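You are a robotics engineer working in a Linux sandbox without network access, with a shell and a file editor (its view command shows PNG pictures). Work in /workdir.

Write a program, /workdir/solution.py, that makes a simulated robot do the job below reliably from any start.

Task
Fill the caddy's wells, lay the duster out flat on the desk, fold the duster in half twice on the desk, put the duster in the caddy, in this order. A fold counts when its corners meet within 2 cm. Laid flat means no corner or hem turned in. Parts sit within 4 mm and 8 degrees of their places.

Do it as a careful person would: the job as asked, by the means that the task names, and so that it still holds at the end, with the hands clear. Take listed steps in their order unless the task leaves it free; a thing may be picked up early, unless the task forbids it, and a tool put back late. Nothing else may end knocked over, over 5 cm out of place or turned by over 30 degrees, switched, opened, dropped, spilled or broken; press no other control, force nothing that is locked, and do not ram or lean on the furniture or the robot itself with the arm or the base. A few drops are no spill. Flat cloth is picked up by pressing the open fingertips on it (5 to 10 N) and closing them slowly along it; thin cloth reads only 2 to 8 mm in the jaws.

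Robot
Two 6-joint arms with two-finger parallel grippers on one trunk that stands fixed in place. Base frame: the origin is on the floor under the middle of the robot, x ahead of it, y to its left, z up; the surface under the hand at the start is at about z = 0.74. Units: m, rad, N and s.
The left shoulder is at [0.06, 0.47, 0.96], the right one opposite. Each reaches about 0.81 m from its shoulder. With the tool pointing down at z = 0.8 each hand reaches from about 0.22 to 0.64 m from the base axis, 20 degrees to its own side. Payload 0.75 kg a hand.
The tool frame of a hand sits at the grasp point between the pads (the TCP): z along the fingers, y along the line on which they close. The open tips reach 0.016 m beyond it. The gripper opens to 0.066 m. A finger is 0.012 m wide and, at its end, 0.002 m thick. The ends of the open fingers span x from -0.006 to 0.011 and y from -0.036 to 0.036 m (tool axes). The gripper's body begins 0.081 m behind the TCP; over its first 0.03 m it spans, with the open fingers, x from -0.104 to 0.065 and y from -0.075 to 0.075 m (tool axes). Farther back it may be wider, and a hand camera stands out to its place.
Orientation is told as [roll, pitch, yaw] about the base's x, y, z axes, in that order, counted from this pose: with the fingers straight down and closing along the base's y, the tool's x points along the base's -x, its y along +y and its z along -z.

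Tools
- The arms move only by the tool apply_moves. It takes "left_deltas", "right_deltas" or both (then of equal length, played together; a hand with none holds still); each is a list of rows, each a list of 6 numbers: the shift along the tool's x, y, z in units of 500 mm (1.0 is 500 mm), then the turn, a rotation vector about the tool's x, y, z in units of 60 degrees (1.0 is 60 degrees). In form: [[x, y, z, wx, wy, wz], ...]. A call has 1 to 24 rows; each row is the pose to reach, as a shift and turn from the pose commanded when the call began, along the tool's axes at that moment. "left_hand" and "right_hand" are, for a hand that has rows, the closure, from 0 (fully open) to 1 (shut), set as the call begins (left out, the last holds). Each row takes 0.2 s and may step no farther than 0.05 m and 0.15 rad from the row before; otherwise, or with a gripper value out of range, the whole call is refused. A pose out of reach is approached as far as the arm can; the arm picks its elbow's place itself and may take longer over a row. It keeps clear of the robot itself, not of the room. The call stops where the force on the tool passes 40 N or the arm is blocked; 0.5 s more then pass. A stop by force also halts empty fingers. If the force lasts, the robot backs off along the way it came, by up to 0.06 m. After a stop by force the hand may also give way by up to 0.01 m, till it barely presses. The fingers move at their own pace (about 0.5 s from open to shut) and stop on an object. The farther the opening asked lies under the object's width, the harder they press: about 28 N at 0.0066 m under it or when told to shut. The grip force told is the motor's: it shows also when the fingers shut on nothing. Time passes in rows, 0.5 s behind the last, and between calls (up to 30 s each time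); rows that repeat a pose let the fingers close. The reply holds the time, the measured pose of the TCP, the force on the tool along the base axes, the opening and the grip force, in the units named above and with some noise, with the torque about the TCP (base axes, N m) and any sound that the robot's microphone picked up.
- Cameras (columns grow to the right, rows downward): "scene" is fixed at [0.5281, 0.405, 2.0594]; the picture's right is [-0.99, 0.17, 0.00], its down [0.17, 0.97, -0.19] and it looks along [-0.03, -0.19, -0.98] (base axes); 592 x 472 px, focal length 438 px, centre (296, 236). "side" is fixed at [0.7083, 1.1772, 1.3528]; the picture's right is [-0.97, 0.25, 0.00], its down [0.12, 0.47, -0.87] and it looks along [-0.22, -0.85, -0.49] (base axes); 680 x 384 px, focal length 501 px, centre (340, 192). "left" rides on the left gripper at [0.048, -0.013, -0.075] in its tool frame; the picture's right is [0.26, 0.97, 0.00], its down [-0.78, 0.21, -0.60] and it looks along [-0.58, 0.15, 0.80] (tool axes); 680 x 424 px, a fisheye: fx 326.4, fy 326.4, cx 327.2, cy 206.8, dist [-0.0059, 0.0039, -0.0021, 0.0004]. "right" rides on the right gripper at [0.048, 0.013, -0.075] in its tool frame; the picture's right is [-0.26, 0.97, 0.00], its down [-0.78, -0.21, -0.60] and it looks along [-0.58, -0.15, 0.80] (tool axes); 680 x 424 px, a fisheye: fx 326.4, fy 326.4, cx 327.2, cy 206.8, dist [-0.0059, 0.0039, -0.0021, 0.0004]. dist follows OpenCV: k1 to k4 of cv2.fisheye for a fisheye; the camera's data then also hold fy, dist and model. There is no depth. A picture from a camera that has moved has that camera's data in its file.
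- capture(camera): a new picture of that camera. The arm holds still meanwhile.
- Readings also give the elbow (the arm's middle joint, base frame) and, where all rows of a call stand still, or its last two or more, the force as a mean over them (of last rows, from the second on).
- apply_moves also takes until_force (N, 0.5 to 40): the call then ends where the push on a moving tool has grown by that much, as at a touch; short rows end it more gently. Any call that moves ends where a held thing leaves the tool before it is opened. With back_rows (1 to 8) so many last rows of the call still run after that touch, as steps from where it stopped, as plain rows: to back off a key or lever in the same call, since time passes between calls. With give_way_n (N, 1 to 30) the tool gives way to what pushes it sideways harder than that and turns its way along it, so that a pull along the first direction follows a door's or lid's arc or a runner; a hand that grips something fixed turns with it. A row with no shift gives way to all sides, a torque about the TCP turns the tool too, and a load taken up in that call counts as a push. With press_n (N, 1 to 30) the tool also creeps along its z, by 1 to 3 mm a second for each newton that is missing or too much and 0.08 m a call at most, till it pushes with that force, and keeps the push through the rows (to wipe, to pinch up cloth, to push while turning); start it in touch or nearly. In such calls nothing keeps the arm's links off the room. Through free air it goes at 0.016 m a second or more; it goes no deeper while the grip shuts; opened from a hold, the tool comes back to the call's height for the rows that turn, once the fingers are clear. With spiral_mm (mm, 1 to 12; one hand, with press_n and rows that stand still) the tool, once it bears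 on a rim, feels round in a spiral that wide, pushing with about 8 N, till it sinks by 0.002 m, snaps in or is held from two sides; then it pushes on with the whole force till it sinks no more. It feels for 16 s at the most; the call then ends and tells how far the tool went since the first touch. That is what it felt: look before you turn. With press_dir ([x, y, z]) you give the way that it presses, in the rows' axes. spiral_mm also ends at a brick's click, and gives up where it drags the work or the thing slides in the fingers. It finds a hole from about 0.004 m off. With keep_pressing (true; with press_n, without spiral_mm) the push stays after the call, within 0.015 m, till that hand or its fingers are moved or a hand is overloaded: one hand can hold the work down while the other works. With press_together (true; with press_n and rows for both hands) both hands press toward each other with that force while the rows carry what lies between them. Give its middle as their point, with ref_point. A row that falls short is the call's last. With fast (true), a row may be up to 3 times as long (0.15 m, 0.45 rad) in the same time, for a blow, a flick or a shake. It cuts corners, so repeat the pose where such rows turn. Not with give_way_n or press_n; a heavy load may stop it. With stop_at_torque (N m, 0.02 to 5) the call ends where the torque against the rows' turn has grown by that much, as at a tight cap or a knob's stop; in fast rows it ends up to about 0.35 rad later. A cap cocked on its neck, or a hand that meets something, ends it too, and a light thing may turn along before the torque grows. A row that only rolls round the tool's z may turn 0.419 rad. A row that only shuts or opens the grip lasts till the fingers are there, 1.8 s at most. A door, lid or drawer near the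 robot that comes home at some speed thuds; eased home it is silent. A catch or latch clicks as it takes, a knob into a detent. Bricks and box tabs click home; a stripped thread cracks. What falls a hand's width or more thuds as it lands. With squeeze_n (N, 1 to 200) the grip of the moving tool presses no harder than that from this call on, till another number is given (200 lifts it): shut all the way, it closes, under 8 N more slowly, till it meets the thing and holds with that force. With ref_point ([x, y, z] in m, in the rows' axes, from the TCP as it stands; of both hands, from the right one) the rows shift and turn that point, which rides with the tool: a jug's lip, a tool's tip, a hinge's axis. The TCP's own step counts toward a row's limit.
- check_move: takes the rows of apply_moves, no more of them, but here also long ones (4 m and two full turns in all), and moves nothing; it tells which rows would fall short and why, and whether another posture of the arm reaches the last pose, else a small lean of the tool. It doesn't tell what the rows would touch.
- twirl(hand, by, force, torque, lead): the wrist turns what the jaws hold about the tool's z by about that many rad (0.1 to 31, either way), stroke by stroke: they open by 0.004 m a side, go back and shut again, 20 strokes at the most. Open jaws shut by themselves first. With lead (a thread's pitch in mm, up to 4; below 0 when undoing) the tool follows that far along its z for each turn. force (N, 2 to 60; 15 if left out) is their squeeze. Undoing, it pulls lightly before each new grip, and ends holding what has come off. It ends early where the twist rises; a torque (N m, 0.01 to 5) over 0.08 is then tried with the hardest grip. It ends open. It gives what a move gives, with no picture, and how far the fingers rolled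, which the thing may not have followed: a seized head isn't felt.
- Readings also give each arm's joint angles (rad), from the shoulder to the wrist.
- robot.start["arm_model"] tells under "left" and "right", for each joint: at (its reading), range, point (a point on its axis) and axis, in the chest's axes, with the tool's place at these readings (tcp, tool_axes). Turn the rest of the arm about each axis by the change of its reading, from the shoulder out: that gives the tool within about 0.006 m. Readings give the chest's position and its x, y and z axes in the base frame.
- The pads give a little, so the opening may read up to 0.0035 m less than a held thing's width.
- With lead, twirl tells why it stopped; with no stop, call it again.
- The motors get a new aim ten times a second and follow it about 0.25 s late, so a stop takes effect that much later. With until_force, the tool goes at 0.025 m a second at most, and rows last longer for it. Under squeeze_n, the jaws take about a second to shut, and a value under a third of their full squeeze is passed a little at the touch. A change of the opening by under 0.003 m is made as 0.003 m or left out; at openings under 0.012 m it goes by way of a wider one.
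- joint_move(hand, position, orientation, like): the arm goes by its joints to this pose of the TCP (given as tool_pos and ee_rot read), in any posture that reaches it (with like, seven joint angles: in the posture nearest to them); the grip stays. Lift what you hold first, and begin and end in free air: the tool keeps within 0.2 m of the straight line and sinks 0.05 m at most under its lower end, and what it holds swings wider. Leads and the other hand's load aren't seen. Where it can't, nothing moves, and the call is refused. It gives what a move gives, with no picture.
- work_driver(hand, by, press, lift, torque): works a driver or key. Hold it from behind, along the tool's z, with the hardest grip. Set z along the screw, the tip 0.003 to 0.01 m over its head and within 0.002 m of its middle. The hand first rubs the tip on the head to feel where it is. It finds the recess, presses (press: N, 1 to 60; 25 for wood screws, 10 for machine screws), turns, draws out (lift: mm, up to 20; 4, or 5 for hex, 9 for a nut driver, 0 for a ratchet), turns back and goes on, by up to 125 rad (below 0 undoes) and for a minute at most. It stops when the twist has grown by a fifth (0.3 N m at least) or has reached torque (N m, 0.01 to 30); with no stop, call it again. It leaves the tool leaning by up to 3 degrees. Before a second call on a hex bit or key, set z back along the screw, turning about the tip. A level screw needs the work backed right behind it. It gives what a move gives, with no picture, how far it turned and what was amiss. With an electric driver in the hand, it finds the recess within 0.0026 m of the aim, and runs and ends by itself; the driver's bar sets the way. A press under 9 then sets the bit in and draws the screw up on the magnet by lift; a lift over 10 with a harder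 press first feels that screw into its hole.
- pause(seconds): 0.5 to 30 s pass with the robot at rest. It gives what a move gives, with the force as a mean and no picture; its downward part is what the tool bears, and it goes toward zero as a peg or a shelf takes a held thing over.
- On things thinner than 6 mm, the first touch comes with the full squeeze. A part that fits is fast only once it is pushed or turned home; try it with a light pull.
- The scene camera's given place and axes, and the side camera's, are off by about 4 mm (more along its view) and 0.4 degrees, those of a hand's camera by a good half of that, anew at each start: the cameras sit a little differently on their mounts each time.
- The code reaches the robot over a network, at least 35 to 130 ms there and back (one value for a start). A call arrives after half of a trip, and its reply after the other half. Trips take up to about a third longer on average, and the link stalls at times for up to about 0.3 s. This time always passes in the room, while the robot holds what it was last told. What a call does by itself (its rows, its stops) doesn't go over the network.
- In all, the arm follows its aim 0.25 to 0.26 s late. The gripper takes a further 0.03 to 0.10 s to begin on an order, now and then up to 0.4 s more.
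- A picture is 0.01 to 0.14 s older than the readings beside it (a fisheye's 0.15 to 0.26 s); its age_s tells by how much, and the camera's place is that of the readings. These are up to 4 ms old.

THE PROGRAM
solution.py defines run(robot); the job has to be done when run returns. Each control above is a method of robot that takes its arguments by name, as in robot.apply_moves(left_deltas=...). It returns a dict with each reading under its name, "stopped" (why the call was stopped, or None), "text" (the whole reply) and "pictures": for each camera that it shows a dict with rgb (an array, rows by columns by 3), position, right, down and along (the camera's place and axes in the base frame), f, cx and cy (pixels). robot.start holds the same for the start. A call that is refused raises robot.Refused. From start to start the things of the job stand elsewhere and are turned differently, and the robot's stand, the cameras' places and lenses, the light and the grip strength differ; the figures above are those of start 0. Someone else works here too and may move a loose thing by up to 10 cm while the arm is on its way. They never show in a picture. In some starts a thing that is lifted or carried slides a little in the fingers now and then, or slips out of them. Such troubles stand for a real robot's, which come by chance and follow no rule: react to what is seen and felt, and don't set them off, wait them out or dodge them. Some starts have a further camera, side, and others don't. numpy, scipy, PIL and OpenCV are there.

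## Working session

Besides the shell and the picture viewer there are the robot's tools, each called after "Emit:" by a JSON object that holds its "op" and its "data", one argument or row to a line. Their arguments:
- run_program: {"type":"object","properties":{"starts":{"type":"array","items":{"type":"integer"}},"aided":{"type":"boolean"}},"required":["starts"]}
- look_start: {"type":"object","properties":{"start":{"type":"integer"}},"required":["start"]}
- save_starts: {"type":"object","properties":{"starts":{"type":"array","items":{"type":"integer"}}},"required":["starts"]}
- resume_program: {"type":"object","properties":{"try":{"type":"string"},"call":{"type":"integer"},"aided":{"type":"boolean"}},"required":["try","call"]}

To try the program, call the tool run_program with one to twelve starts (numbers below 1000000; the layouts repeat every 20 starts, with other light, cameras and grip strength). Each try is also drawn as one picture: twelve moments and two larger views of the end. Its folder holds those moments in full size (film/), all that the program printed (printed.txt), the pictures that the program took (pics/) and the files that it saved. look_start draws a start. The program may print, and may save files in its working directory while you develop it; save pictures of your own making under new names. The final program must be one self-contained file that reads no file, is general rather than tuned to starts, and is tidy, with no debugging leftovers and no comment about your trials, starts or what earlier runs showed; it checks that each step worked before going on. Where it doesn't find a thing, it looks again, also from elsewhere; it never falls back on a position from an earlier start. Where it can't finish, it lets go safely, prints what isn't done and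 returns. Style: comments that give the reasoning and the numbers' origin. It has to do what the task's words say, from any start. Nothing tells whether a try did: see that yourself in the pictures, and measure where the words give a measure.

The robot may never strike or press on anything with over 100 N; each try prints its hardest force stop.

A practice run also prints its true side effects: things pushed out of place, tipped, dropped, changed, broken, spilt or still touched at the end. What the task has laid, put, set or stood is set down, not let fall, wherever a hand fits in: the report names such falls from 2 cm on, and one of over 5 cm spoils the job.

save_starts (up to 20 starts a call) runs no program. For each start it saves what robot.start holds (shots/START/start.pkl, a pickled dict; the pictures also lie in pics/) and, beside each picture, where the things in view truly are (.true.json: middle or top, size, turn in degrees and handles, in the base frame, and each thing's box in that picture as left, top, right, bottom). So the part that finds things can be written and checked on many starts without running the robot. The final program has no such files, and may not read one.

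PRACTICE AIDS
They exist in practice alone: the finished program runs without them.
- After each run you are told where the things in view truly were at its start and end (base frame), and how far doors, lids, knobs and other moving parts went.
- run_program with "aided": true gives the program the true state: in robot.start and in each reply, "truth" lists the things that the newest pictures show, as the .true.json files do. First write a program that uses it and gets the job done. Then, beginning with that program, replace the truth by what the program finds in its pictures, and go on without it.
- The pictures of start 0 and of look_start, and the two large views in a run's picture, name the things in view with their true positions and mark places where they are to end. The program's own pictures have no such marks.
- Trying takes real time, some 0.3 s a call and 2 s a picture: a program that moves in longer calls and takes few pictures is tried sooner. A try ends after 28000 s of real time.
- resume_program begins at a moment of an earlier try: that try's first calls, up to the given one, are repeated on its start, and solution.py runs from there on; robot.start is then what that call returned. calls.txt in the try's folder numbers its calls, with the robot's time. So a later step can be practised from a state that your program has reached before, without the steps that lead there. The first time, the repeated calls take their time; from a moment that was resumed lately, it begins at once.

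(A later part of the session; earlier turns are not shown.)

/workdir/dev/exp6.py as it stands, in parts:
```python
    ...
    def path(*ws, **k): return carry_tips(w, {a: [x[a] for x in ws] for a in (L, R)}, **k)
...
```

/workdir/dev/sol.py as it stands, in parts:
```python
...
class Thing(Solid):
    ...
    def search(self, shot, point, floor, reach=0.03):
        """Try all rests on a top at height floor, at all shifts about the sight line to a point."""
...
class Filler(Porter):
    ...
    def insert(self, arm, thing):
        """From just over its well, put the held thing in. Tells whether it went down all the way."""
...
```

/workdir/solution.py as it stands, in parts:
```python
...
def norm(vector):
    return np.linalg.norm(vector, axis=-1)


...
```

Emit:
{"op": "run_program", "data": {
  "starts": [372,373,374,375,376,377,378,379,362,363,366,367]
}}

```text
start 372: the program ran to its end; ended at 518 s after 411 calls; force stops 0; side effects: none; picture: runs/033_start372/film.png
truly, at the start (base frame, m): caddy middle [0.704, -0.207, 0.76], turned -154.0 degrees; polish bottle middle [0.303, -0.29, 0.797], turned -107.0 degrees; pot brush middle [0.466, -0.448, 0.776], turned 98.0 degrees; pumice block middle [0.367, -0.2, 0.775], turned -166.0 degrees; dry sponge middle [0.431, 0.031, 0.782], turned 63.0 degrees; duster middle [0.408, 0.23, 0.764], its own corners [[0.529, 0.264, 0.753], [0.445, 0.318, 0.743], [0.32, 0.174, 0.744], [0.491, 0.125, 0.743]], 27% lying open; desk top [0.599, 0.09, 0.74], turned 90.0 degrees; caddy top [0.689, -0.176, 0.745], turned -154.0 degrees
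truly, at the end (base frame, m): caddy middle [0.706, -0.212, 0.76], turned -153.0 degrees; polish bottle middle [0.838, -0.262, 0.802], turned -46.0 degrees; pot brush middle [0.776, -0.293, 0.781], turned 159.0 degrees; pumice block middle [0.717, -0.323, 0.78], turned -153.0 degrees; dry sponge middle [0.663, -0.349, 0.787], turned 27.0 degrees; duster middle [0.682, -0.186, 0.758], its own corners [[0.65, -0.291, 0.748], [0.644, -0.287, 0.753], [0.641, -0.283, 0.762], [0.654, -0.278, 0.775]], 26% lying open; desk top [0.599, 0.09, 0.74], turned 90.0 degrees; caddy top [0.691, -0.181, 0.745], turned -153.0 degrees

start 373: the program ran to its end; ended at 450 s after 363 calls; force stops 0; side effects: none; picture: runs/033_start373/film.png
truly, at the start (base frame, m): caddy middle [0.642, -0.246, 0.76], turned 12.0 degrees; polish bottle middle [0.395, -0.481, 0.797], turned 110.0 degrees; pot brush middle [0.287, -0.413, 0.776], turned -148.0 degrees; pumice block middle [0.355, -0.186, 0.775], turned -134.0 degrees; dry sponge middle [0.283, 0.002, 0.782], turned -93.0 degrees; duster middle [0.394, 0.256, 0.761], its own corners [[0.526, 0.252, 0.763], [0.452, 0.338, 0.743], [0.341, 0.218, 0.743], [0.43, 0.126, 0.747]], 28% lying open; desk top [0.549, 0.04, 0.74], turned 90.0 degrees; caddy top [0.649, -0.279, 0.745], turned 12.0 degrees
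truly, at the end (base frame, m): caddy middle [0.644, -0.247, 0.76], turned 12.0 degrees; polish bottle middle [0.53, -0.166, 0.802], turned 110.0 degrees; pot brush middle [0.597, -0.152, 0.781], turned 157.0 degrees; pumice block middle [0.661, -0.138, 0.78], turned -168.0 degrees; dry sponge middle [0.718, -0.125, 0.787], turned 12.0 degrees; duster middle [0.658, -0.277, 0.758], its own corners [[0.714, -0.188, 0.748], [0.719, -0.193, 0.755], [0.722, -0.188, 0.761], [0.702, -0.189, 0.782]], 27% lying open; desk top [0.549, 0.04, 0.74], turned 90.0 degrees; caddy top [0.651, -0.281, 0.745], turned 12.0 degrees

start 374: the program ran to its end; ended at 500 s after 391 calls; force stops 0; side effects: none; picture: runs/033_start374/film.png
truly, at the start (base frame, m): caddy middle [0.583, -0.068, 0.76], turned -129.0 degrees; polish bottle middle [0.316, -0.163, 0.797], turned -113.0 degrees; pot brush middle [0.443, -0.306, 0.776], turned -15.0 degrees; pumice block middle [0.295, -0.257, 0.775], turned 180.0 degrees; dry sponge middle [0.323, 0.055, 0.782], turned -166.0 degrees; duster middle [0.455, 0.308, 0.762], its own corners [[0.57, 0.35, 0.763], [0.491, 0.399, 0.743], [0.388, 0.233, 0.744], [0.54, 0.206, 0.743]], 29% lying open; desk top [0.599, 0.14, 0.74], turned 90.0 degrees; caddy top [0.557, -0.047, 0.745], turned -129.0 degrees
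truly, at the end (base frame, m): caddy middle [0.584, -0.068, 0.76], turned -129.0 degrees; polish bottle middle [0.724, -0.057, 0.802], turned -66.0 degrees; pot brush middle [0.682, -0.111, 0.781], turned 64.0 degrees; pumice block middle [0.639, -0.162, 0.78], turned -128.0 degrees; dry sponge middle [0.602, -0.209, 0.787], turned -128.0 degrees; duster middle [0.552, -0.053, 0.759], its own corners [[0.558, -0.158, 0.755], [0.565, -0.162, 0.748], [0.577, -0.15, 0.765], [0.558, -0.16, 0.765]], 26% lying open; desk top [0.599, 0.14, 0.74], turned 90.0 degrees; caddy top [0.557, -0.047, 0.745], turned -129.0 degrees

start 375: the program ran to its end; ended at 450 s after 374 calls; force stops 0; side effects: none; picture: runs/033_start375/film.png
truly, at the start (base frame, m): caddy middle [0.571, -0.321, 0.76], turned 1.0 degrees; polish bottle middle [0.288, -0.06, 0.797], turned 57.0 degrees; pot brush middle [0.345, -0.2, 0.776], turned 46.0 degrees; pumice block middle [0.352, -0.412, 0.775], turned 18.0 degrees; dry sponge middle [0.559, 0.001, 0.782], turned 141.0 degrees; duster middle [0.452, 0.218, 0.762], its own corners [[0.579, 0.204, 0.76], [0.52, 0.274, 0.744], [0.384, 0.181, 0.744], [0.477, 0.087, 0.743]], 28% lying open; desk top [0.599, 0.09, 0.74], turned 90.0 degrees; caddy top [0.572, -0.355, 0.745], turned 1.0 degrees
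truly, at the end (base frame, m): caddy middle [0.573, -0.322, 0.76], turned 1.0 degrees; polish bottle middle [0.476, -0.22, 0.802], turned 42.0 degrees; pot brush middle [0.544, -0.22, 0.781], turned -4.0 degrees; pumice block middle [0.612, -0.219, 0.78], turned 0.0 degrees; dry sponge middle [0.671, -0.217, 0.787], turned 2.0 degrees; duster middle [0.584, -0.355, 0.758], its own corners [[0.653, -0.276, 0.748], [0.657, -0.281, 0.752], [0.66, -0.277, 0.76], [0.643, -0.272, 0.774]], 26% lying open; desk top [0.599, 0.09, 0.74], turned 90.0 degrees; caddy top [0.574, -0.356, 0.745], turned 1.0 degrees

start 376: the program ran to its end; ended at 564 s after 418 calls; force stops 0; side effects: none; picture: runs/033_start376/film.png
truly, at the start (base frame, m): caddy middle [0.606, -0.1, 0.76], turned 2.0 degrees; polish bottle middle [0.337, 0.009, 0.797], turned -161.0 degrees; pot brush middle [0.396, -0.306, 0.776], turned -147.0 degrees; pumice block middle [0.41, -0.194, 0.775], turned -75.0 degrees; dry sponge middle [0.423, 0.116, 0.782], turned -151.0 degrees; duster middle [0.433, 0.427, 0.762], its own corners [[0.56, 0.425, 0.761], [0.499, 0.495, 0.743], [0.349, 0.395, 0.744], [0.458, 0.291, 0.743]], 28% lying open; desk top [0.549, 0.24, 0.74], turned 90.0 degrees; caddy top [0.607, -0.134, 0.745], turned 2.0 degrees
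truly, at the end (base frame, m): caddy middle [0.602, -0.103, 0.76], turned 1.0 degrees; polish bottle middle [0.505, -0.003, 0.802], turned 83.0 degrees; pot brush middle [0.572, -0.002, 0.781], turned 135.0 degrees; pumice block middle [0.638, 0.002, 0.78], turned -179.0 degrees; dry sponge middle [0.698, 0.003, 0.787], turned 3.0 degrees; duster middle [0.623, -0.138, 0.758], its own corners [[0.697, -0.062, 0.754], [0.691, -0.055, 0.748], [0.679, -0.057, 0.765], [0.694, -0.053, 0.759]], 26% lying open; desk top [0.549, 0.24, 0.74], turned 90.0 degrees; caddy top [0.603, -0.137, 0.745], turned 1.0 degrees

start 377: the program ran to its end; ended at 643 s after 519 calls; force stops 0; side effects: none; picture: runs/033_start377/film.png
truly, at the start (base frame, m): caddy middle [0.672, -0.3, 0.76], turned -30.0 degrees; polish bottle middle [0.451, -0.355, 0.797], turned 84.0 degrees; pot brush middle [0.386, -0.222, 0.776], turned 171.0 degrees; pumice block middle [0.361, -0.353, 0.775], turned 14.0 degrees; dry sponge middle [0.325, -0.127, 0.782], turned -92.0 degrees; duster middle [0.38, 0.298, 0.762], its own corners [[0.5, 0.239, 0.757], [0.471, 0.332, 0.743], [0.297, 0.296, 0.744], [0.324, 0.173, 0.757]], 28% lying open; desk top [0.549, 0.04, 0.74], turned 90.0 degrees; caddy top [0.655, -0.329, 0.745], turned -30.0 degrees
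truly, at the end (base frame, m): caddy middle [0.669, -0.296, 0.76], turned -26.0 degrees; polish bottle middle [0.628, -0.162, 0.802], turned 30.0 degrees; pot brush middle [0.689, -0.191, 0.781], turned 64.0 degrees; pumice block middle [0.75, -0.219, 0.78], turned -26.0 degrees; dry sponge middle [0.802, -0.245, 0.787], turned 154.0 degrees; duster middle [0.663, -0.328, 0.758], its own corners [[0.76, -0.293, 0.755], [0.763, -0.286, 0.748], [0.749, -0.269, 0.764], [0.765, -0.285, 0.76]], 27% lying open; desk top [0.549, 0.04, 0.74], turned 90.0 degrees; caddy top [0.654, -0.326, 0.745], turned -26.0 degrees

start 378: the program ran to its end; ended at 491 s after 415 calls; force stops 0; side effects: none; picture: runs/033_start378/film.png
truly, at the start (base frame, m): caddy middle [0.591, 0.066, 0.76], turned 112.0 degrees; polish bottle middle [0.284, -0.068, 0.797], turned 121.0 degrees; pot brush middle [0.307, -0.238, 0.776], turned -111.0 degrees; pumice block middle [0.354, 0.134, 0.775], turned 35.0 degrees; dry sponge middle [0.296, 0.003, 0.782], turned -100.0 degrees; duster middle [0.468, 0.536, 0.766], its own corners [[0.588, 0.486, 0.757], [0.544, 0.588, 0.743], [0.38, 0.527, 0.743], [0.45, 0.396, 0.759]], 26% lying open; desk top [0.599, 0.29, 0.74], turned 90.0 degrees; caddy top [0.623, 0.079, 0.745], turned 112.0 degrees
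truly, at the end (base frame, m): caddy middle [0.586, 0.058, 0.76], turned 113.0 degrees; polish bottle middle [0.528, -0.069, 0.802], turned -105.0 degrees; pot brush middle [0.501, -0.007, 0.781], turned -124.0 degrees; pumice block middle [0.474, 0.055, 0.78], turned 113.0 degrees; dry sponge middle [0.451, 0.11, 0.787], turned -67.0 degrees; duster middle [0.599, 0.07, 0.759], its own corners [[0.5, 0.103, 0.748], [0.506, 0.113, 0.755], [0.498, 0.104, 0.763], [0.504, 0.092, 0.788]], 26% lying open; desk top [0.599, 0.29, 0.74], turned 90.0 degrees; caddy top [0.617, 0.071, 0.745], turned 113.0 degrees

start 379: the program ran to its end; ended at 465 s after 380 calls; force stops 0; side effects: none; picture: runs/033_start379/film.png
truly, at the start (base frame, m): caddy middle [0.616, -0.162, 0.76], turned 74.0 degrees; polish bottle middle [0.39, -0.23, 0.797], turned 67.0 degrees; pot brush middle [0.333, -0.325, 0.776], turned 139.0 degrees; pumice block middle [0.393, -0.128, 0.775], turned -153.0 degrees; dry sponge middle [0.371, 0.053, 0.782], turned -152.0 degrees; duster middle [0.403, 0.393, 0.763], its own corners [[0.518, 0.438, 0.761], [0.44, 0.477, 0.744], [0.332, 0.328, 0.744], [0.486, 0.291, 0.743]], 27% lying open; desk top [0.599, 0.19, 0.74], turned 90.0 degrees; caddy top [0.649, -0.172, 0.745], turned 74.0 degrees
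truly, at the end (base frame, m): caddy middle [0.616, -0.168, 0.76], turned 74.0 degrees; polish bottle middle [0.492, -0.23, 0.802], turned 55.0 degrees; pot brush middle [0.511, -0.164, 0.781], turned 133.0 degrees; pumice block middle [0.53, -0.1, 0.78], turned 73.0 degrees; dry sponge middle [0.545, -0.045, 0.787], turned 74.0 degrees; duster middle [0.644, -0.164, 0.759], its own corners [[0.587, -0.079, 0.755], [0.581, -0.068, 0.748], [0.568, -0.105, 0.784], [0.588, -0.079, 0.761]], 27% lying open; desk top [0.599, 0.19, 0.74], turned 90.0 degrees; caddy top [0.649, -0.177, 0.745], turned 74.0 degrees

start 362: the program ran to its end; ended at 402 s after 326 calls; force stops 0; side effects: none; picture: runs/033_start362/film.png
truly, at the start (base frame, m): caddy middle [0.636, -0.173, 0.76], turned -146.0 degrees; polish bottle middle [0.339, -0.124, 0.797], turned -72.0 degrees; pot brush middle [0.334, -0.386, 0.776], turned -114.0 degrees; pumice block middle [0.325, -0.215, 0.775], turned -35.0 degrees; dry sponge middle [0.313, -0.001, 0.782], turned -68.0 degrees; duster middle [0.444, 0.367, 0.763], its own corners [[0.552, 0.294, 0.757], [0.535, 0.406, 0.743], [0.363, 0.375, 0.743], [0.398, 0.24, 0.747]], 28% lying open; desk top [0.549, 0.14, 0.74], turned 90.0 degrees; caddy top [0.617, -0.145, 0.745], turned -146.0 degrees
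truly, at the end (base frame, m): caddy middle [0.636, -0.179, 0.76], turned -146.0 degrees; polish bottle middle [0.772, -0.211, 0.802], turned -116.0 degrees; pot brush middle [0.715, -0.25, 0.781], turned -152.0 degrees; pumice block middle [0.659, -0.289, 0.78], turned -146.0 degrees; dry sponge middle [0.61, -0.321, 0.787], turned -146.0 degrees; duster middle [0.621, -0.143, 0.758], its own corners [[0.646, -0.033, 0.748], [0.653, -0.037, 0.755], [0.65, -0.043, 0.761], [0.639, -0.052, 0.773]], 27% lying open; desk top [0.549, 0.14, 0.74], turned 90.0 degrees; caddy top [0.617, -0.151, 0.745], turned -146.0 degrees

start 363: the program ran to its end; ended at 527 s after 413 calls; force stops 0; side effects: none; picture: runs/033_start363/film.png
truly, at the start (base frame, m): caddy middle [0.499, -0.297, 0.76], turned -2.0 degrees; polish bottle middle [0.506, -0.085, 0.797], turned 162.0 degrees; pot brush middle [0.298, -0.265, 0.776], turned -85.0 degrees; pumice block middle [0.548, -0.001, 0.775], turned 108.0 degrees; dry sponge middle [0.386, 0.106, 0.782], turned -27.0 degrees; duster middle [0.467, 0.413, 0.761], its own corners [[0.599, 0.421, 0.759], [0.525, 0.482, 0.743], [0.416, 0.371, 0.743], [0.514, 0.29, 0.746]], 28% lying open; desk top [0.599, 0.19, 0.74], turned 90.0 degrees; caddy top [0.498, -0.331, 0.745], turned -2.0 degrees
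truly, at the end (base frame, m): caddy middle [0.495, -0.297, 0.76], turned -1.0 degrees; polish bottle middle [0.4, -0.192, 0.802], turned -178.0 degrees; pot brush middle [0.469, -0.192, 0.781], turned -69.0 degrees; pumice block middle [0.537, -0.194, 0.78], turned -180.0 degrees; dry sponge middle [0.596, -0.194, 0.787], turned -1.0 degrees; duster middle [0.501, -0.336, 0.759], its own corners [[0.581, -0.268, 0.755], [0.587, -0.261, 0.748], [0.554, -0.257, 0.765], [0.586, -0.272, 0.761]], 27% lying open; desk top [0.599, 0.19, 0.74], turned 90.0 degrees; caddy top [0.494, -0.331, 0.745], turned -1.0 degrees

start 366: the program ran to its end; ended at 442 s after 350 calls; force stops 0; side effects: none; picture: runs/033_start366/film.png
truly, at the start (base frame, m): caddy middle [0.623, -0.329, 0.76], turned -35.0 degrees; polish bottle middle [0.379, -0.306, 0.797], turned -153.0 degrees; pot brush middle [0.301, -0.269, 0.776], turned 94.0 degrees; pumice block middle [0.356, -0.467, 0.775], turned 30.0 degrees; dry sponge middle [0.331, -0.196, 0.782], turned -90.0 degrees; duster middle [0.492, 0.225, 0.76], its own corners [[0.621, 0.19, 0.761], [0.573, 0.285, 0.743], [0.414, 0.207, 0.743], [0.491, 0.087, 0.746]], 29% lying open; desk top [0.599, -0.01, 0.74], turned 90.0 degrees; caddy top [0.603, -0.357, 0.745], turned -35.0 degrees
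truly, at the end (base frame, m): caddy middle [0.625, -0.329, 0.76], turned -32.0 degrees; polish bottle middle [0.599, -0.191, 0.802], turned -118.0 degrees; pot brush middle [0.657, -0.228, 0.781], turned 101.0 degrees; pumice block middle [0.715, -0.264, 0.78], turned 147.0 degrees; dry sponge middle [0.764, -0.296, 0.787], turned -32.0 degrees; duster middle [0.599, -0.356, 0.758], its own corners [[0.496, -0.387, 0.748], [0.498, -0.373, 0.755], [0.493, -0.383, 0.759], [0.503, -0.395, 0.773]], 26% lying open; desk top [0.599, -0.01, 0.74], turned 90.0 degrees; caddy top [0.607, -0.358, 0.745], turned -32.0 degrees

start 367: the program ran to its end; ended at 421 s after 350 calls; force stops 0; side effects: none; picture: runs/033_start367/film.png
truly, at the start (base frame, m): caddy middle [0.7, -0.236, 0.76], turned -171.0 degrees; polish bottle middle [0.352, -0.349, 0.797], turned 154.0 degrees; pot brush middle [0.491, -0.209, 0.776], turned -137.0 degrees; pumice block middle [0.343, -0.041, 0.775], turned -57.0 degrees; dry sponge middle [0.355, -0.125, 0.782], turned -11.0 degrees; duster middle [0.419, 0.338, 0.762], its own corners [[0.54, 0.277, 0.744], [0.508, 0.386, 0.743], [0.37, 0.342, 0.743], [0.405, 0.212, 0.745]], 31% lying open; desk top [0.599, 0.09, 0.74], turned 90.0 degrees; caddy top [0.695, -0.202, 0.745], turned -171.0 degrees
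truly, at the end (base frame, m): caddy middle [0.693, -0.24, 0.76], turned -172.0 degrees; polish bottle middle [0.803, -0.329, 0.802], turned -177.0 degrees; pot brush middle [0.735, -0.339, 0.781], turned -106.0 degrees; pumice block middle [0.668, -0.349, 0.78], turned -171.0 degrees; dry sponge middle [0.612, -0.355, 0.787], turned 9.0 degrees; duster middle [0.683, -0.212, 0.758], its own corners [[0.623, -0.297, 0.748], [0.613, -0.287, 0.754], [0.612, -0.298, 0.759], [0.63, -0.302, 0.777]], 27% lying open; desk top [0.599, 0.09, 0.74], turned 90.0 degrees; caddy top [0.688, -0.206, 0.745], turned -172.0 degrees
```

```bash
cd /workdir; cp solution.py dev/solution_033.py; ls runs/033_start372; python3 - <<'EOF'
import numpy as np
C={372:[[0.65,-0.291,.748],[0.644,-0.287,.753],[0.641,-0.283,.762],[0.654,-0.278,.775]],373:[[0.714,-0.188,.748],[0.719,-0.193,.755],[0.722,-0.188,.761],[0.702,-0.189,.782]],
374:[[0.558,-0.158,0.755],[0.565,-0.162,0.748],[0.577,-0.15,0.765],[0.558,-0.16,0.765]],375:[[0.653,-0.276,0.748],[0.657,-0.281,0.752],[0.66,-0.277,0.76],[0.643,-0.272,0.774]],
376:[[0.697,-0.062,0.754],[0.691,-0.055,0.748],[0.679,-0.057,0.765],[0.694,-0.053,0.759]],377:[[0.76,-0.293,0.755],[0.763,-0.286,0.748],[0.749,-0.269,0.764],[0.765,-0.285,0.76]],
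378:[[0.5,0.103,0.748],[0.506,0.113,0.755],[0.498,0.104,0.763],[0.504,0.092,0.788]],379:[[0.587,-0.079,0.755],[0.581,-0.068,0.748],[0.568,-0.105,0.784],[0.588,-0.079,0.761]],
362:[[0.646,-0.033,0.748],[0.653,-0.037,0.755],[0.65,-0.043,0.761],[0.639,-0.052,0.773]],363:[[0.581,-0.268,0.755],[0.587,-0.261,0.748],[0.554,-0.257,0.765],[0.586,-0.272,0.761]],
366:[[0.496,-0.387,0.748],[0.498,-0.373,0.755],[0.493,-0.383,0.759],[0.503,-0.395,0.773]],367:[[0.623,-0.297,0.748],[0.613,-0.287,0.754],[0.612,-0.298,0.759],[0.63,-0.302,0.777]]}
for s,k in C.items():
    k=np.array(k)*1000; d=np.linalg.norm(k[:,None,:2]-k[:,:2],axis=2); o=np.argsort(k[:,2]); print(s,round(d.max()),'lower three',round(d[np.ix_(o[:3],o[:3])].max()),'top z',k[:,2].max()-745,'from mean',round(np.linalg.norm(k[:,:2]-k[:,:2].mean(0),axis=1).max()))
EOF
```

```text
calls.txt
film
film.png
pics
printed.txt
solution.py
372 14 lower three 12 top z 30.0 from mean 10
373 20 lower three 8 top z 37.0 from mean 12
374 21 lower three 21 top z 20.0 from mean 15
375 18 lower three 7 top z 29.0 from mean 11
376 19 lower three 9 top z 20.0 from mean 11
377 26 lower three 9 top z 19.0 from mean 18
378 21 lower three 12 top z 43.0 from mean 11
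379 39 lower three 13 top z 39.0 from mean 26
362 21 lower three 11 top z 28.0 from mean 13
363 35 lower three 11 top z 20.0 from mean 24
366 23 lower three 14 top z 28.0 from mean 12
367 23 lower three 14 top z 32.0 from mean 12
```

View /workdir/runs/033_start379/film.png

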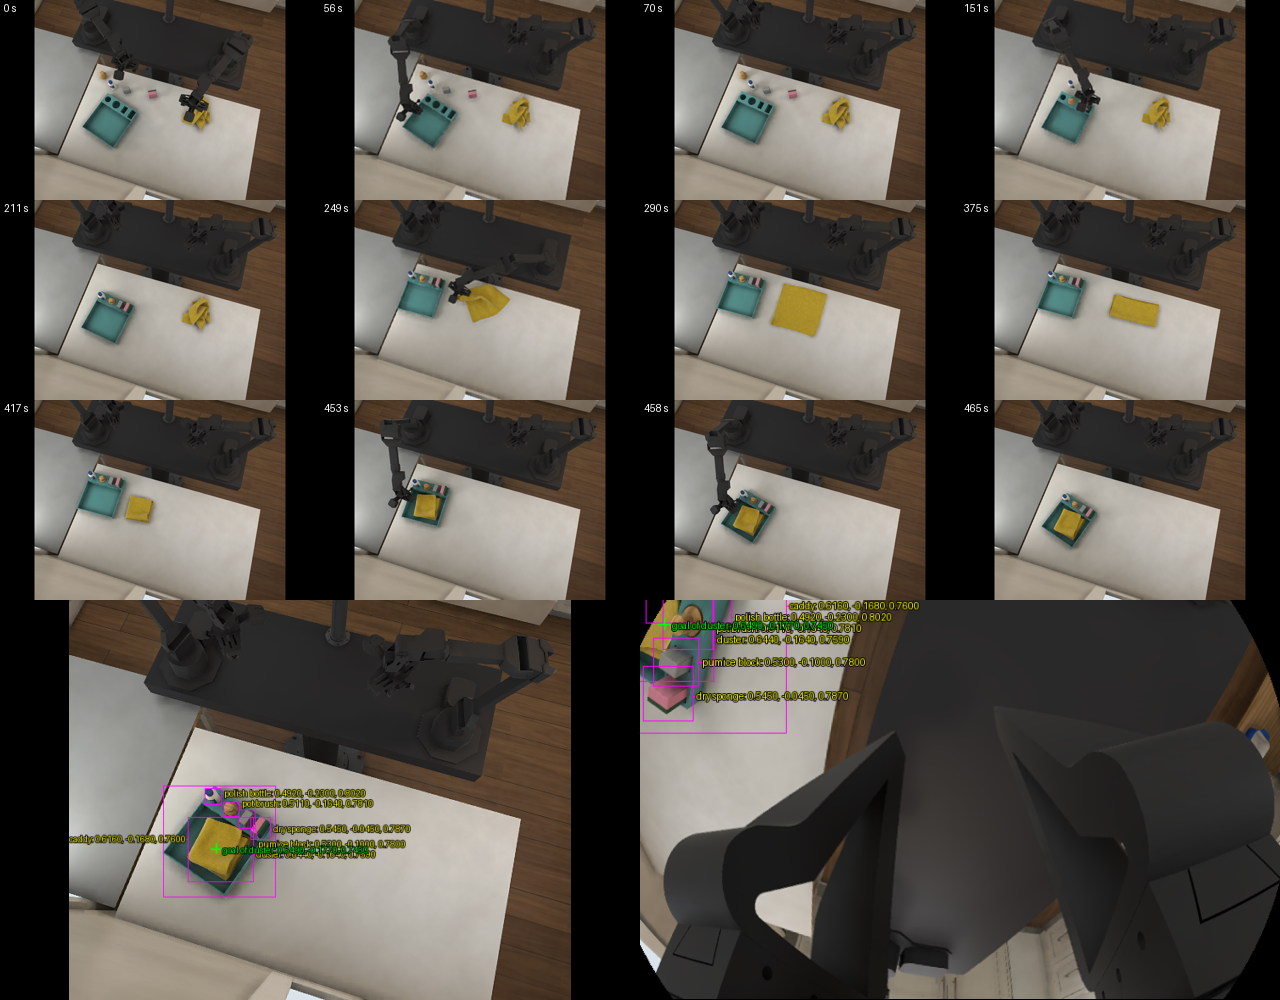

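```bash
cd /workdir; for s in 379 363 377; do ls runs/033_start$s/pics | grep png | tail -32 | tr '\n' ' '; echo; done; cat runs/033_start379/pics/$(ls runs/033_start379/pics | grep json | tail -1); tail -3 runs/033_start379/calls.txt; cat dev/mont.py
```

```text
267_right.png 270_left.png 285_scene.png 289_right.png 292_left.png 307_scene.png 311_right.png 314_left.png 323_left.png 324_right.png 326_left.png 327_right.png 335_scene.png 342_scene.png 343_scene.png 347_left.png 354_left.png 361_scene.png 369_scene.png 370_scene.png 374_right.png 386_scene.png 387_scene.png 391_right.png 396_scene.png 398_scene.png 400_scene.png 402_scene.png 404_scene.png 406_scene.png 408_scene.png 413_scene.png 
332_right.png 335_left.png 344_left.png 345_right.png 347_left.png 348_right.png 356_scene.png 363_scene.png 364_scene.png 368_left.png 375_left.png 382_scene.png 390_scene.png 391_scene.png 398_scene.png 399_scene.png 403_right.png 413_scene.png 414_scene.png 418_right.png 423_scene.png 425_scene.png 427_scene.png 429_scene.png 431_scene.png 433_scene.png 435_scene.png 437_scene.png 439_scene.png 441_scene.png 443_scene.png 448_scene.png 
444_scene.png 445_scene.png 449_left.png 456_left.png 462_scene.png 470_scene.png 471_scene.png 475_right.png 486_scene.png 487_scene.png 491_right.png 497_scene.png 499_scene.png 501_scene.png 503_scene.png 505_scene.png 507_scene.png 509_scene.png 511_scene.png 513_scene.png 515_scene.png 517_scene.png 519_scene.png 521_scene.png 526_scene.png 530_right.png 537_scene.png 539_scene.png 541_scene.png 543_scene.png 545_scene.png 550_scene.png 
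{"position": [0.7572, 0.2179, 2.0842], "right": [-0.283, 0.9591, 0.0], "down": [0.9219, 0.272, -0.276], "along": [-0.2647, -0.0781, -0.9612], "f": 475.5, "cx": 296.0, "cy": 236.0, "age_s": 0.045}378 463.0 s apply_moves
379 465.3 s joint_move
380 465.4 s capture
import sys,cv2,numpy as np
def mont(ims,cols,out=None,scale=1,labels=None):
    h=max(i.shape[0] for i in ims); w=max(i.shape[1] for i in ims)
    rows=(len(ims)+cols-1)//cols
    M=np.zeros((rows*h,cols*w,3),np.uint8)
    for k,i in enumerate(ims):
        i=i.copy()
        if labels: cv2.putText(i,str(labels[k]),(5,20),0,0.6,(0,0,255),2)
        r,c=divmod(k,cols); M[r*h:r*h+i.shape[0],c*w:c*w+i.shape[1]]=i
    if scale!=1: M=cv2.resize(M,None,fx=scale,fy=scale,interpolation=cv2.INTER_AREA if scale<1 else cv2.INTER_CUBIC)
    if out: cv2.imwrite(out,M)
    return M
if __name__=='__main__':
    out=sys.argv[1]; cols=int(sys.argv[2]); sc=float(sys.argv[3]); fs=sys.argv[4:]
    mont([cv2.imread(f) for f in fs],cols,out,sc,labels=[f.split('/')[-1][:-4] for f in fs])
```

```bash
cd /workdir; python3 - <<'EOF'
import sys,cv2,numpy as np; sys.path.insert(0,'dev'); from mont import mont
ims=[];labs=[]
for s,cs in ((379,(361,370,387)),(363,(382,399,414)),(377,(462,471,487))):
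    for c in cs:
        im=cv2.imread('runs/033_start%d/pics/%03d_scene.png'%(s,c)); f=im.astype(float); y=((f[...,1]-f[...,0])/(f[...,1]+f[...,0]+6)>.45).astype(np.uint8)
        n,l,st,ce=cv2.connectedComponentsWithStats(y); k=1+st[1:,4].argmax(); ims.append(cv2.resize(cv2.getRectSubPix(im,(100,100),tuple(ce[k])),None,fx=3.4,fy=3.4,interpolation=cv2.INTER_CUBIC)); labs.append('%d:%d'%(s,c))
    c={379:391,363:418,377:491}[s]; ims.append(cv2.resize(cv2.imread('runs/033_start%d/pics/%03d_right.png'%(s,c)),None,fx=.8,fy=.8)); labs.append(c)
M=np.vstack([np.hstack([cv2.putText(i[:339].copy(),str(l),(5,20),0,.6,(0,0,255),2) for i,l in zip(ims[r*4:r*4+4],labs[r*4:r*4+4])]) for r in range(3)]); cv2.imwrite('/tmp/m.png',M)
EOF
```

```text
(no output)
```

View /tmp/m.png

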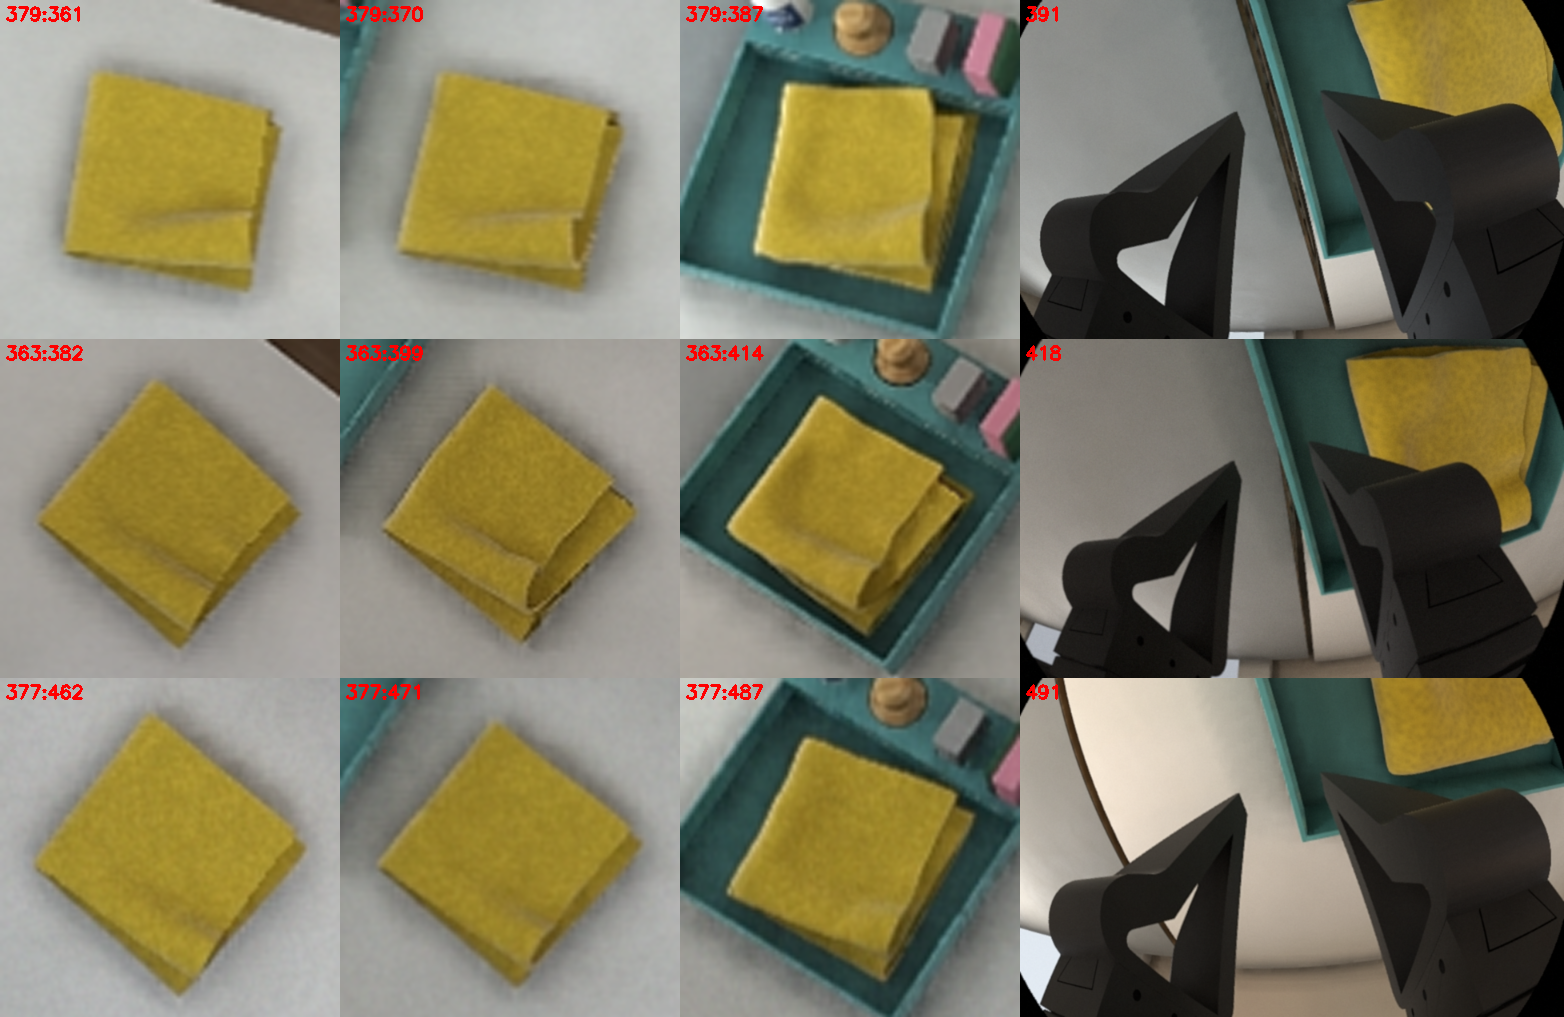

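```bash
cd /workdir; cat > dev/t_stow3.py <<'EOF'
import sys,glob,pickle,re,os,numpy as np
np.set_printoptions(precision=0,suppress=True,linewidth=250)
for run in sorted(sum((glob.glob('/workdir/runs/%s*'%a) for a in sys.argv[1:]),[])):
    lines=open(run+'/printed.txt').read().splitlines(); log=None
    for j,l in enumerate(lines):
        if 'STOW True' not in l or re.search('SV [BCD]',l): continue
        log=log or pickle.load(open(run+'/log.pkl','rb')); end=int(l.split()[0])
        c=max(i for i in range(end) if log[i][1] and log[i][1].get('squeeze_n')==60); T={}; out=[]; order=None
        while log[c-1][1].get('squeeze_n')==60: c-=1
        for i,(n,k,o) in enumerate(log[:c+8]):
            for t in o.get('truth',[]): T[t['name']+('_top' if 'top' in t else '')]=t
            if i>=c-6 and n=='apply_moves':
                K=np.array(T['duster']['own_corners']); m=np.array(T['duster']['centre'][:2])
                if order is None:
                    order=np.argsort(K[:,2]); r=np.array(o['right_tool_pos'][:2]); s=(r-m)/np.linalg.norm(r-m); A=np.array([[-s[1],s[0]],s]).T
                K=K[order]; d=(K[3,:2]-K[:3,:2].mean(0))@A*1000; out.append(('C' if i==c else 'O' if k.get('right_hand') is not None else '')+'%d,%d'%tuple(d.round()))
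        print(os.path.basename(run)[1:3]+run[-3:],*out,'w%.0f'%(log[c][2]['right_width']*1000),'f%.0f'%log[c-1][2]['right_force'][2])
EOF
python3 dev/t_stow3.py 030 031 032
```

```text
30300 O12,6 12,6 12,6 13,6 C13,6 9,7 0,10 6,6 10,7 w10 f13
30300 -18,8 -18,8 -18,8 -18,8 C-17,6 -18,4 -13,2 -13,7 -12,9 w8 f12
30302 2,10 2,10 2,9 2,9 C3,10 2,9 5,7 2,11 1,12 w8 f11
30302 -10,10 -10,10 -10,10 -11,10 C-9,12 -10,8 -6,9 -8,13 -8,16 w14 f12
30302 -6,12 -6,12 -6,12 -6,13 -6,12 C-8,13 -7,3 -4,-8 -9,2 -14,9 w11 f13
30303 O3,0 3,0 3,0 3,0 C3,0 -20,-8 -20,-7 -19,-7 -15,-8 w12 f9
30305 O9,9 9,9 9,9 10,10 C10,10 -20,-2 -21,-2 -2,2 -1,1 w10 f10
30305 O-4,6 -4,6 -4,6 -4,6 C-4,6 -19,-13 -18,-15 -20,-10 -21,-8 w9 f11
30305 -9,-1 -9,-1 -9,-1 -9,-1 C-8,-2 -6,-5 -2,-7 -3,-4 -3,-3 w15 f9
30306 -19,-7 -19,-7 -20,-7 -20,-7 C-20,-8 -15,-16 -9,-13 -10,-14 -11,-11 w13 f10
30306 5,13 5,13 5,13 5,13 C5,12 5,9 5,-4 2,5 1,6 w11 f12
30306 5,14 5,14 5,14 5,14 C5,14 7,12 6,13 6,13 6,15 w9 f12
30307 -3,18 -3,18 -3,18 -2,19 C-1,18 -4,19 -8,6 -6,21 -7,23 w9 f9
30307 -5,11 -5,11 -5,11 -5,11 -5,11 C-5,10 -5,5 -4,-3 -8,3 -9,4 w11 f11
30308 O7,-7 7,-7 7,-7 7,-7 C8,-6 4,-8 3,-13 13,-14 19,-12 w10 f12
30313 -7,11 -7,11 -7,11 -7,11 C-6,11 -6,6 -3,6 -4,9 -5,11 w9 f9
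30315 O16,0 16,0 16,0 16,0 C18,2 17,3 12,-1 20,1 24,4 w8 f10
30315 O16,-2 16,-2 16,-2 17,-2 C17,0 15,2 7,-1 16,3 17,3 w9 f13
30317 -12,-1 -12,-1 -12,-1 -11,-1 C-12,-1 1,-41 13,-40 -5,-7 -5,-6 w8 f13
30317 -6,10 -6,10 -6,10 -6,11 -6,11 C-6,11 -6,5 -2,2 -1,8 -3,12 w9 f9
30317 2,-2 2,-2 2,-2 2,-2 C1,-1 1,0 4,-6 2,1 2,3 w10 f10
30319 -6,4 -6,4 -5,4 -5,4 C-7,6 -3,-41 -5,-34 -7,4 -8,4 w9 f12
31321 O16,7 16,7 16,7 16,7 C18,7 19,-1 O17,2 17,2 17,2 w9 f13
31322 -2,11 -2,11 -2,12 -2,12 C-9,27 -4,30 -4,30 O-3,29 -4,29 -4,29 w8 f9
31329 -6,17 -6,17 -6,17 -6,17 C-5,22 -10,29 -10,29 O-13,29 -13,29 -13,29 w8 f11
31330 -4,17 -4,17 -4,17 -4,17 C-4,18 -4,20 -4,21 O-5,21 -5,21 -5,21 w9 f10
31332 O14,11 14,11 14,11 13,11 C16,11 21,14 21,13 O20,13 20,13 20,13 w7 f10
31334 -12,17 -12,17 -11,18 -11,18 C-11,24 -13,31 O-15,30 -15,30 -15,30 w8 f12
31338 O5,12 5,12 5,12 6,13 C7,14 5,14 5,14 O4,14 4,14 4,14 w9 f9
32341 -2,12 -2,12 -2,12 -2,12 C-2,12 -6,14 O-7,13 -7,14 -7,14 w11 f10
32345 -2,4 -2,4 -2,4 -2,4 -2,5 C2,5 3,10 3,10 O1,10 0,11 0,11 w12 f9
32345 10,2 10,2 10,3 10,3 C10,2 7,6 7,6 O7,6 5,9 5,9 w12 f11
32348 -2,4 -2,4 -2,4 -2,4 -2,4 C-2,3 -4,3 O-4,2 -6,4 -6,4 w11 f9
```

```bash
cd /workdir; ls; wc -l src/*.py; ls dev | tr '\n' ' '; ls runs | tail -30 | tr '\n' ' '
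```

```text
a.png
dev
pics
runs
shots
solution.py
src
start0
     8 src/00_head.py
   101 src/10_geometry.py
   243 src/20_arms.py
   190 src/30_camera.py
    50 src/35_solids.py
   195 src/40_survey.py
   117 src/45_outline.py
   199 src/47_things.py
   138 src/50_worker.py
   230 src/60_caddy.py
   305 src/65_fill.py
   217 src/70_pinch.py
   206 src/75_duster.py
   248 src/78_fold.py
    35 src/90_job.py
  2482 total
NOTES.md V1.pkl a.png b.png build.py cloth_lib.py crop.py crop2.py e.py ed.py exp1.py exp10.py exp11.py exp12.py exp13.py exp14.py exp16.py exp17.py exp18.py exp19.py exp2.py exp3.py exp4.py exp5.py exp6.py exp7.py exp8.py exp9.py fake.py fit0.py fit1.py fit2.py flat.pkl insp.pkl item_crops.py kin0.py last.py layouts.py lib15.py logger.py mkres.py mont.py old_75.txt parked.pkl plot_lay.py probe_lib.py replay.py rerun.py showlog.py sol.py solution_033.py src_019 src_027 src_029 src_030 src_031 src_032 src_033 state_020_start197.py t_calls.py t_chain.py t_chain2.py t_coll.py t_colours.py t_drag.py t_dry.py t_dry2.py t_dry3.py t_dry4.py t_dry5.py t_dry6.py t_dry7.py t_f2.py t_f3.py t_f4.py t_findc.py t_fit.py t_flat.py t_fold.py t_fold2.py t_heaps.py t_ins.py t_ins2.py t_ins3.py t_ins4.py t_insp.py t_jumps.py t_outline.py t_park.py t_peek.py t_pics.py t_pinch.py t_plan.py t_pleat.py t_press.py t_profile.py t_pum.py t_scene.py t_seq.py t_shift.py t_short.py t_snap.py t_spot.py t_spot2.py t_stack.py t_stow.py t_stow2.py t_stow3.py t_top.py t_v1.py t_why.py t_why2.py t_why3.py t_why4.py t_yel.py trace.py truth.py vis0.py whole.py zoom.py 031_start331 031_start332 031_start334 031_start336 031_start337 031_start338 032_start340 032_start341 032_start342 032_start343 032_start344 032_start345 032_start346 032_start347 032_start348 032_start349 032_start350 032_start351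 033_start362 033_start363 033_start366 033_start367 033_start372 033_start373 033_start374 033_start375 033_start376 033_start377 033_start378 033_start379 
```

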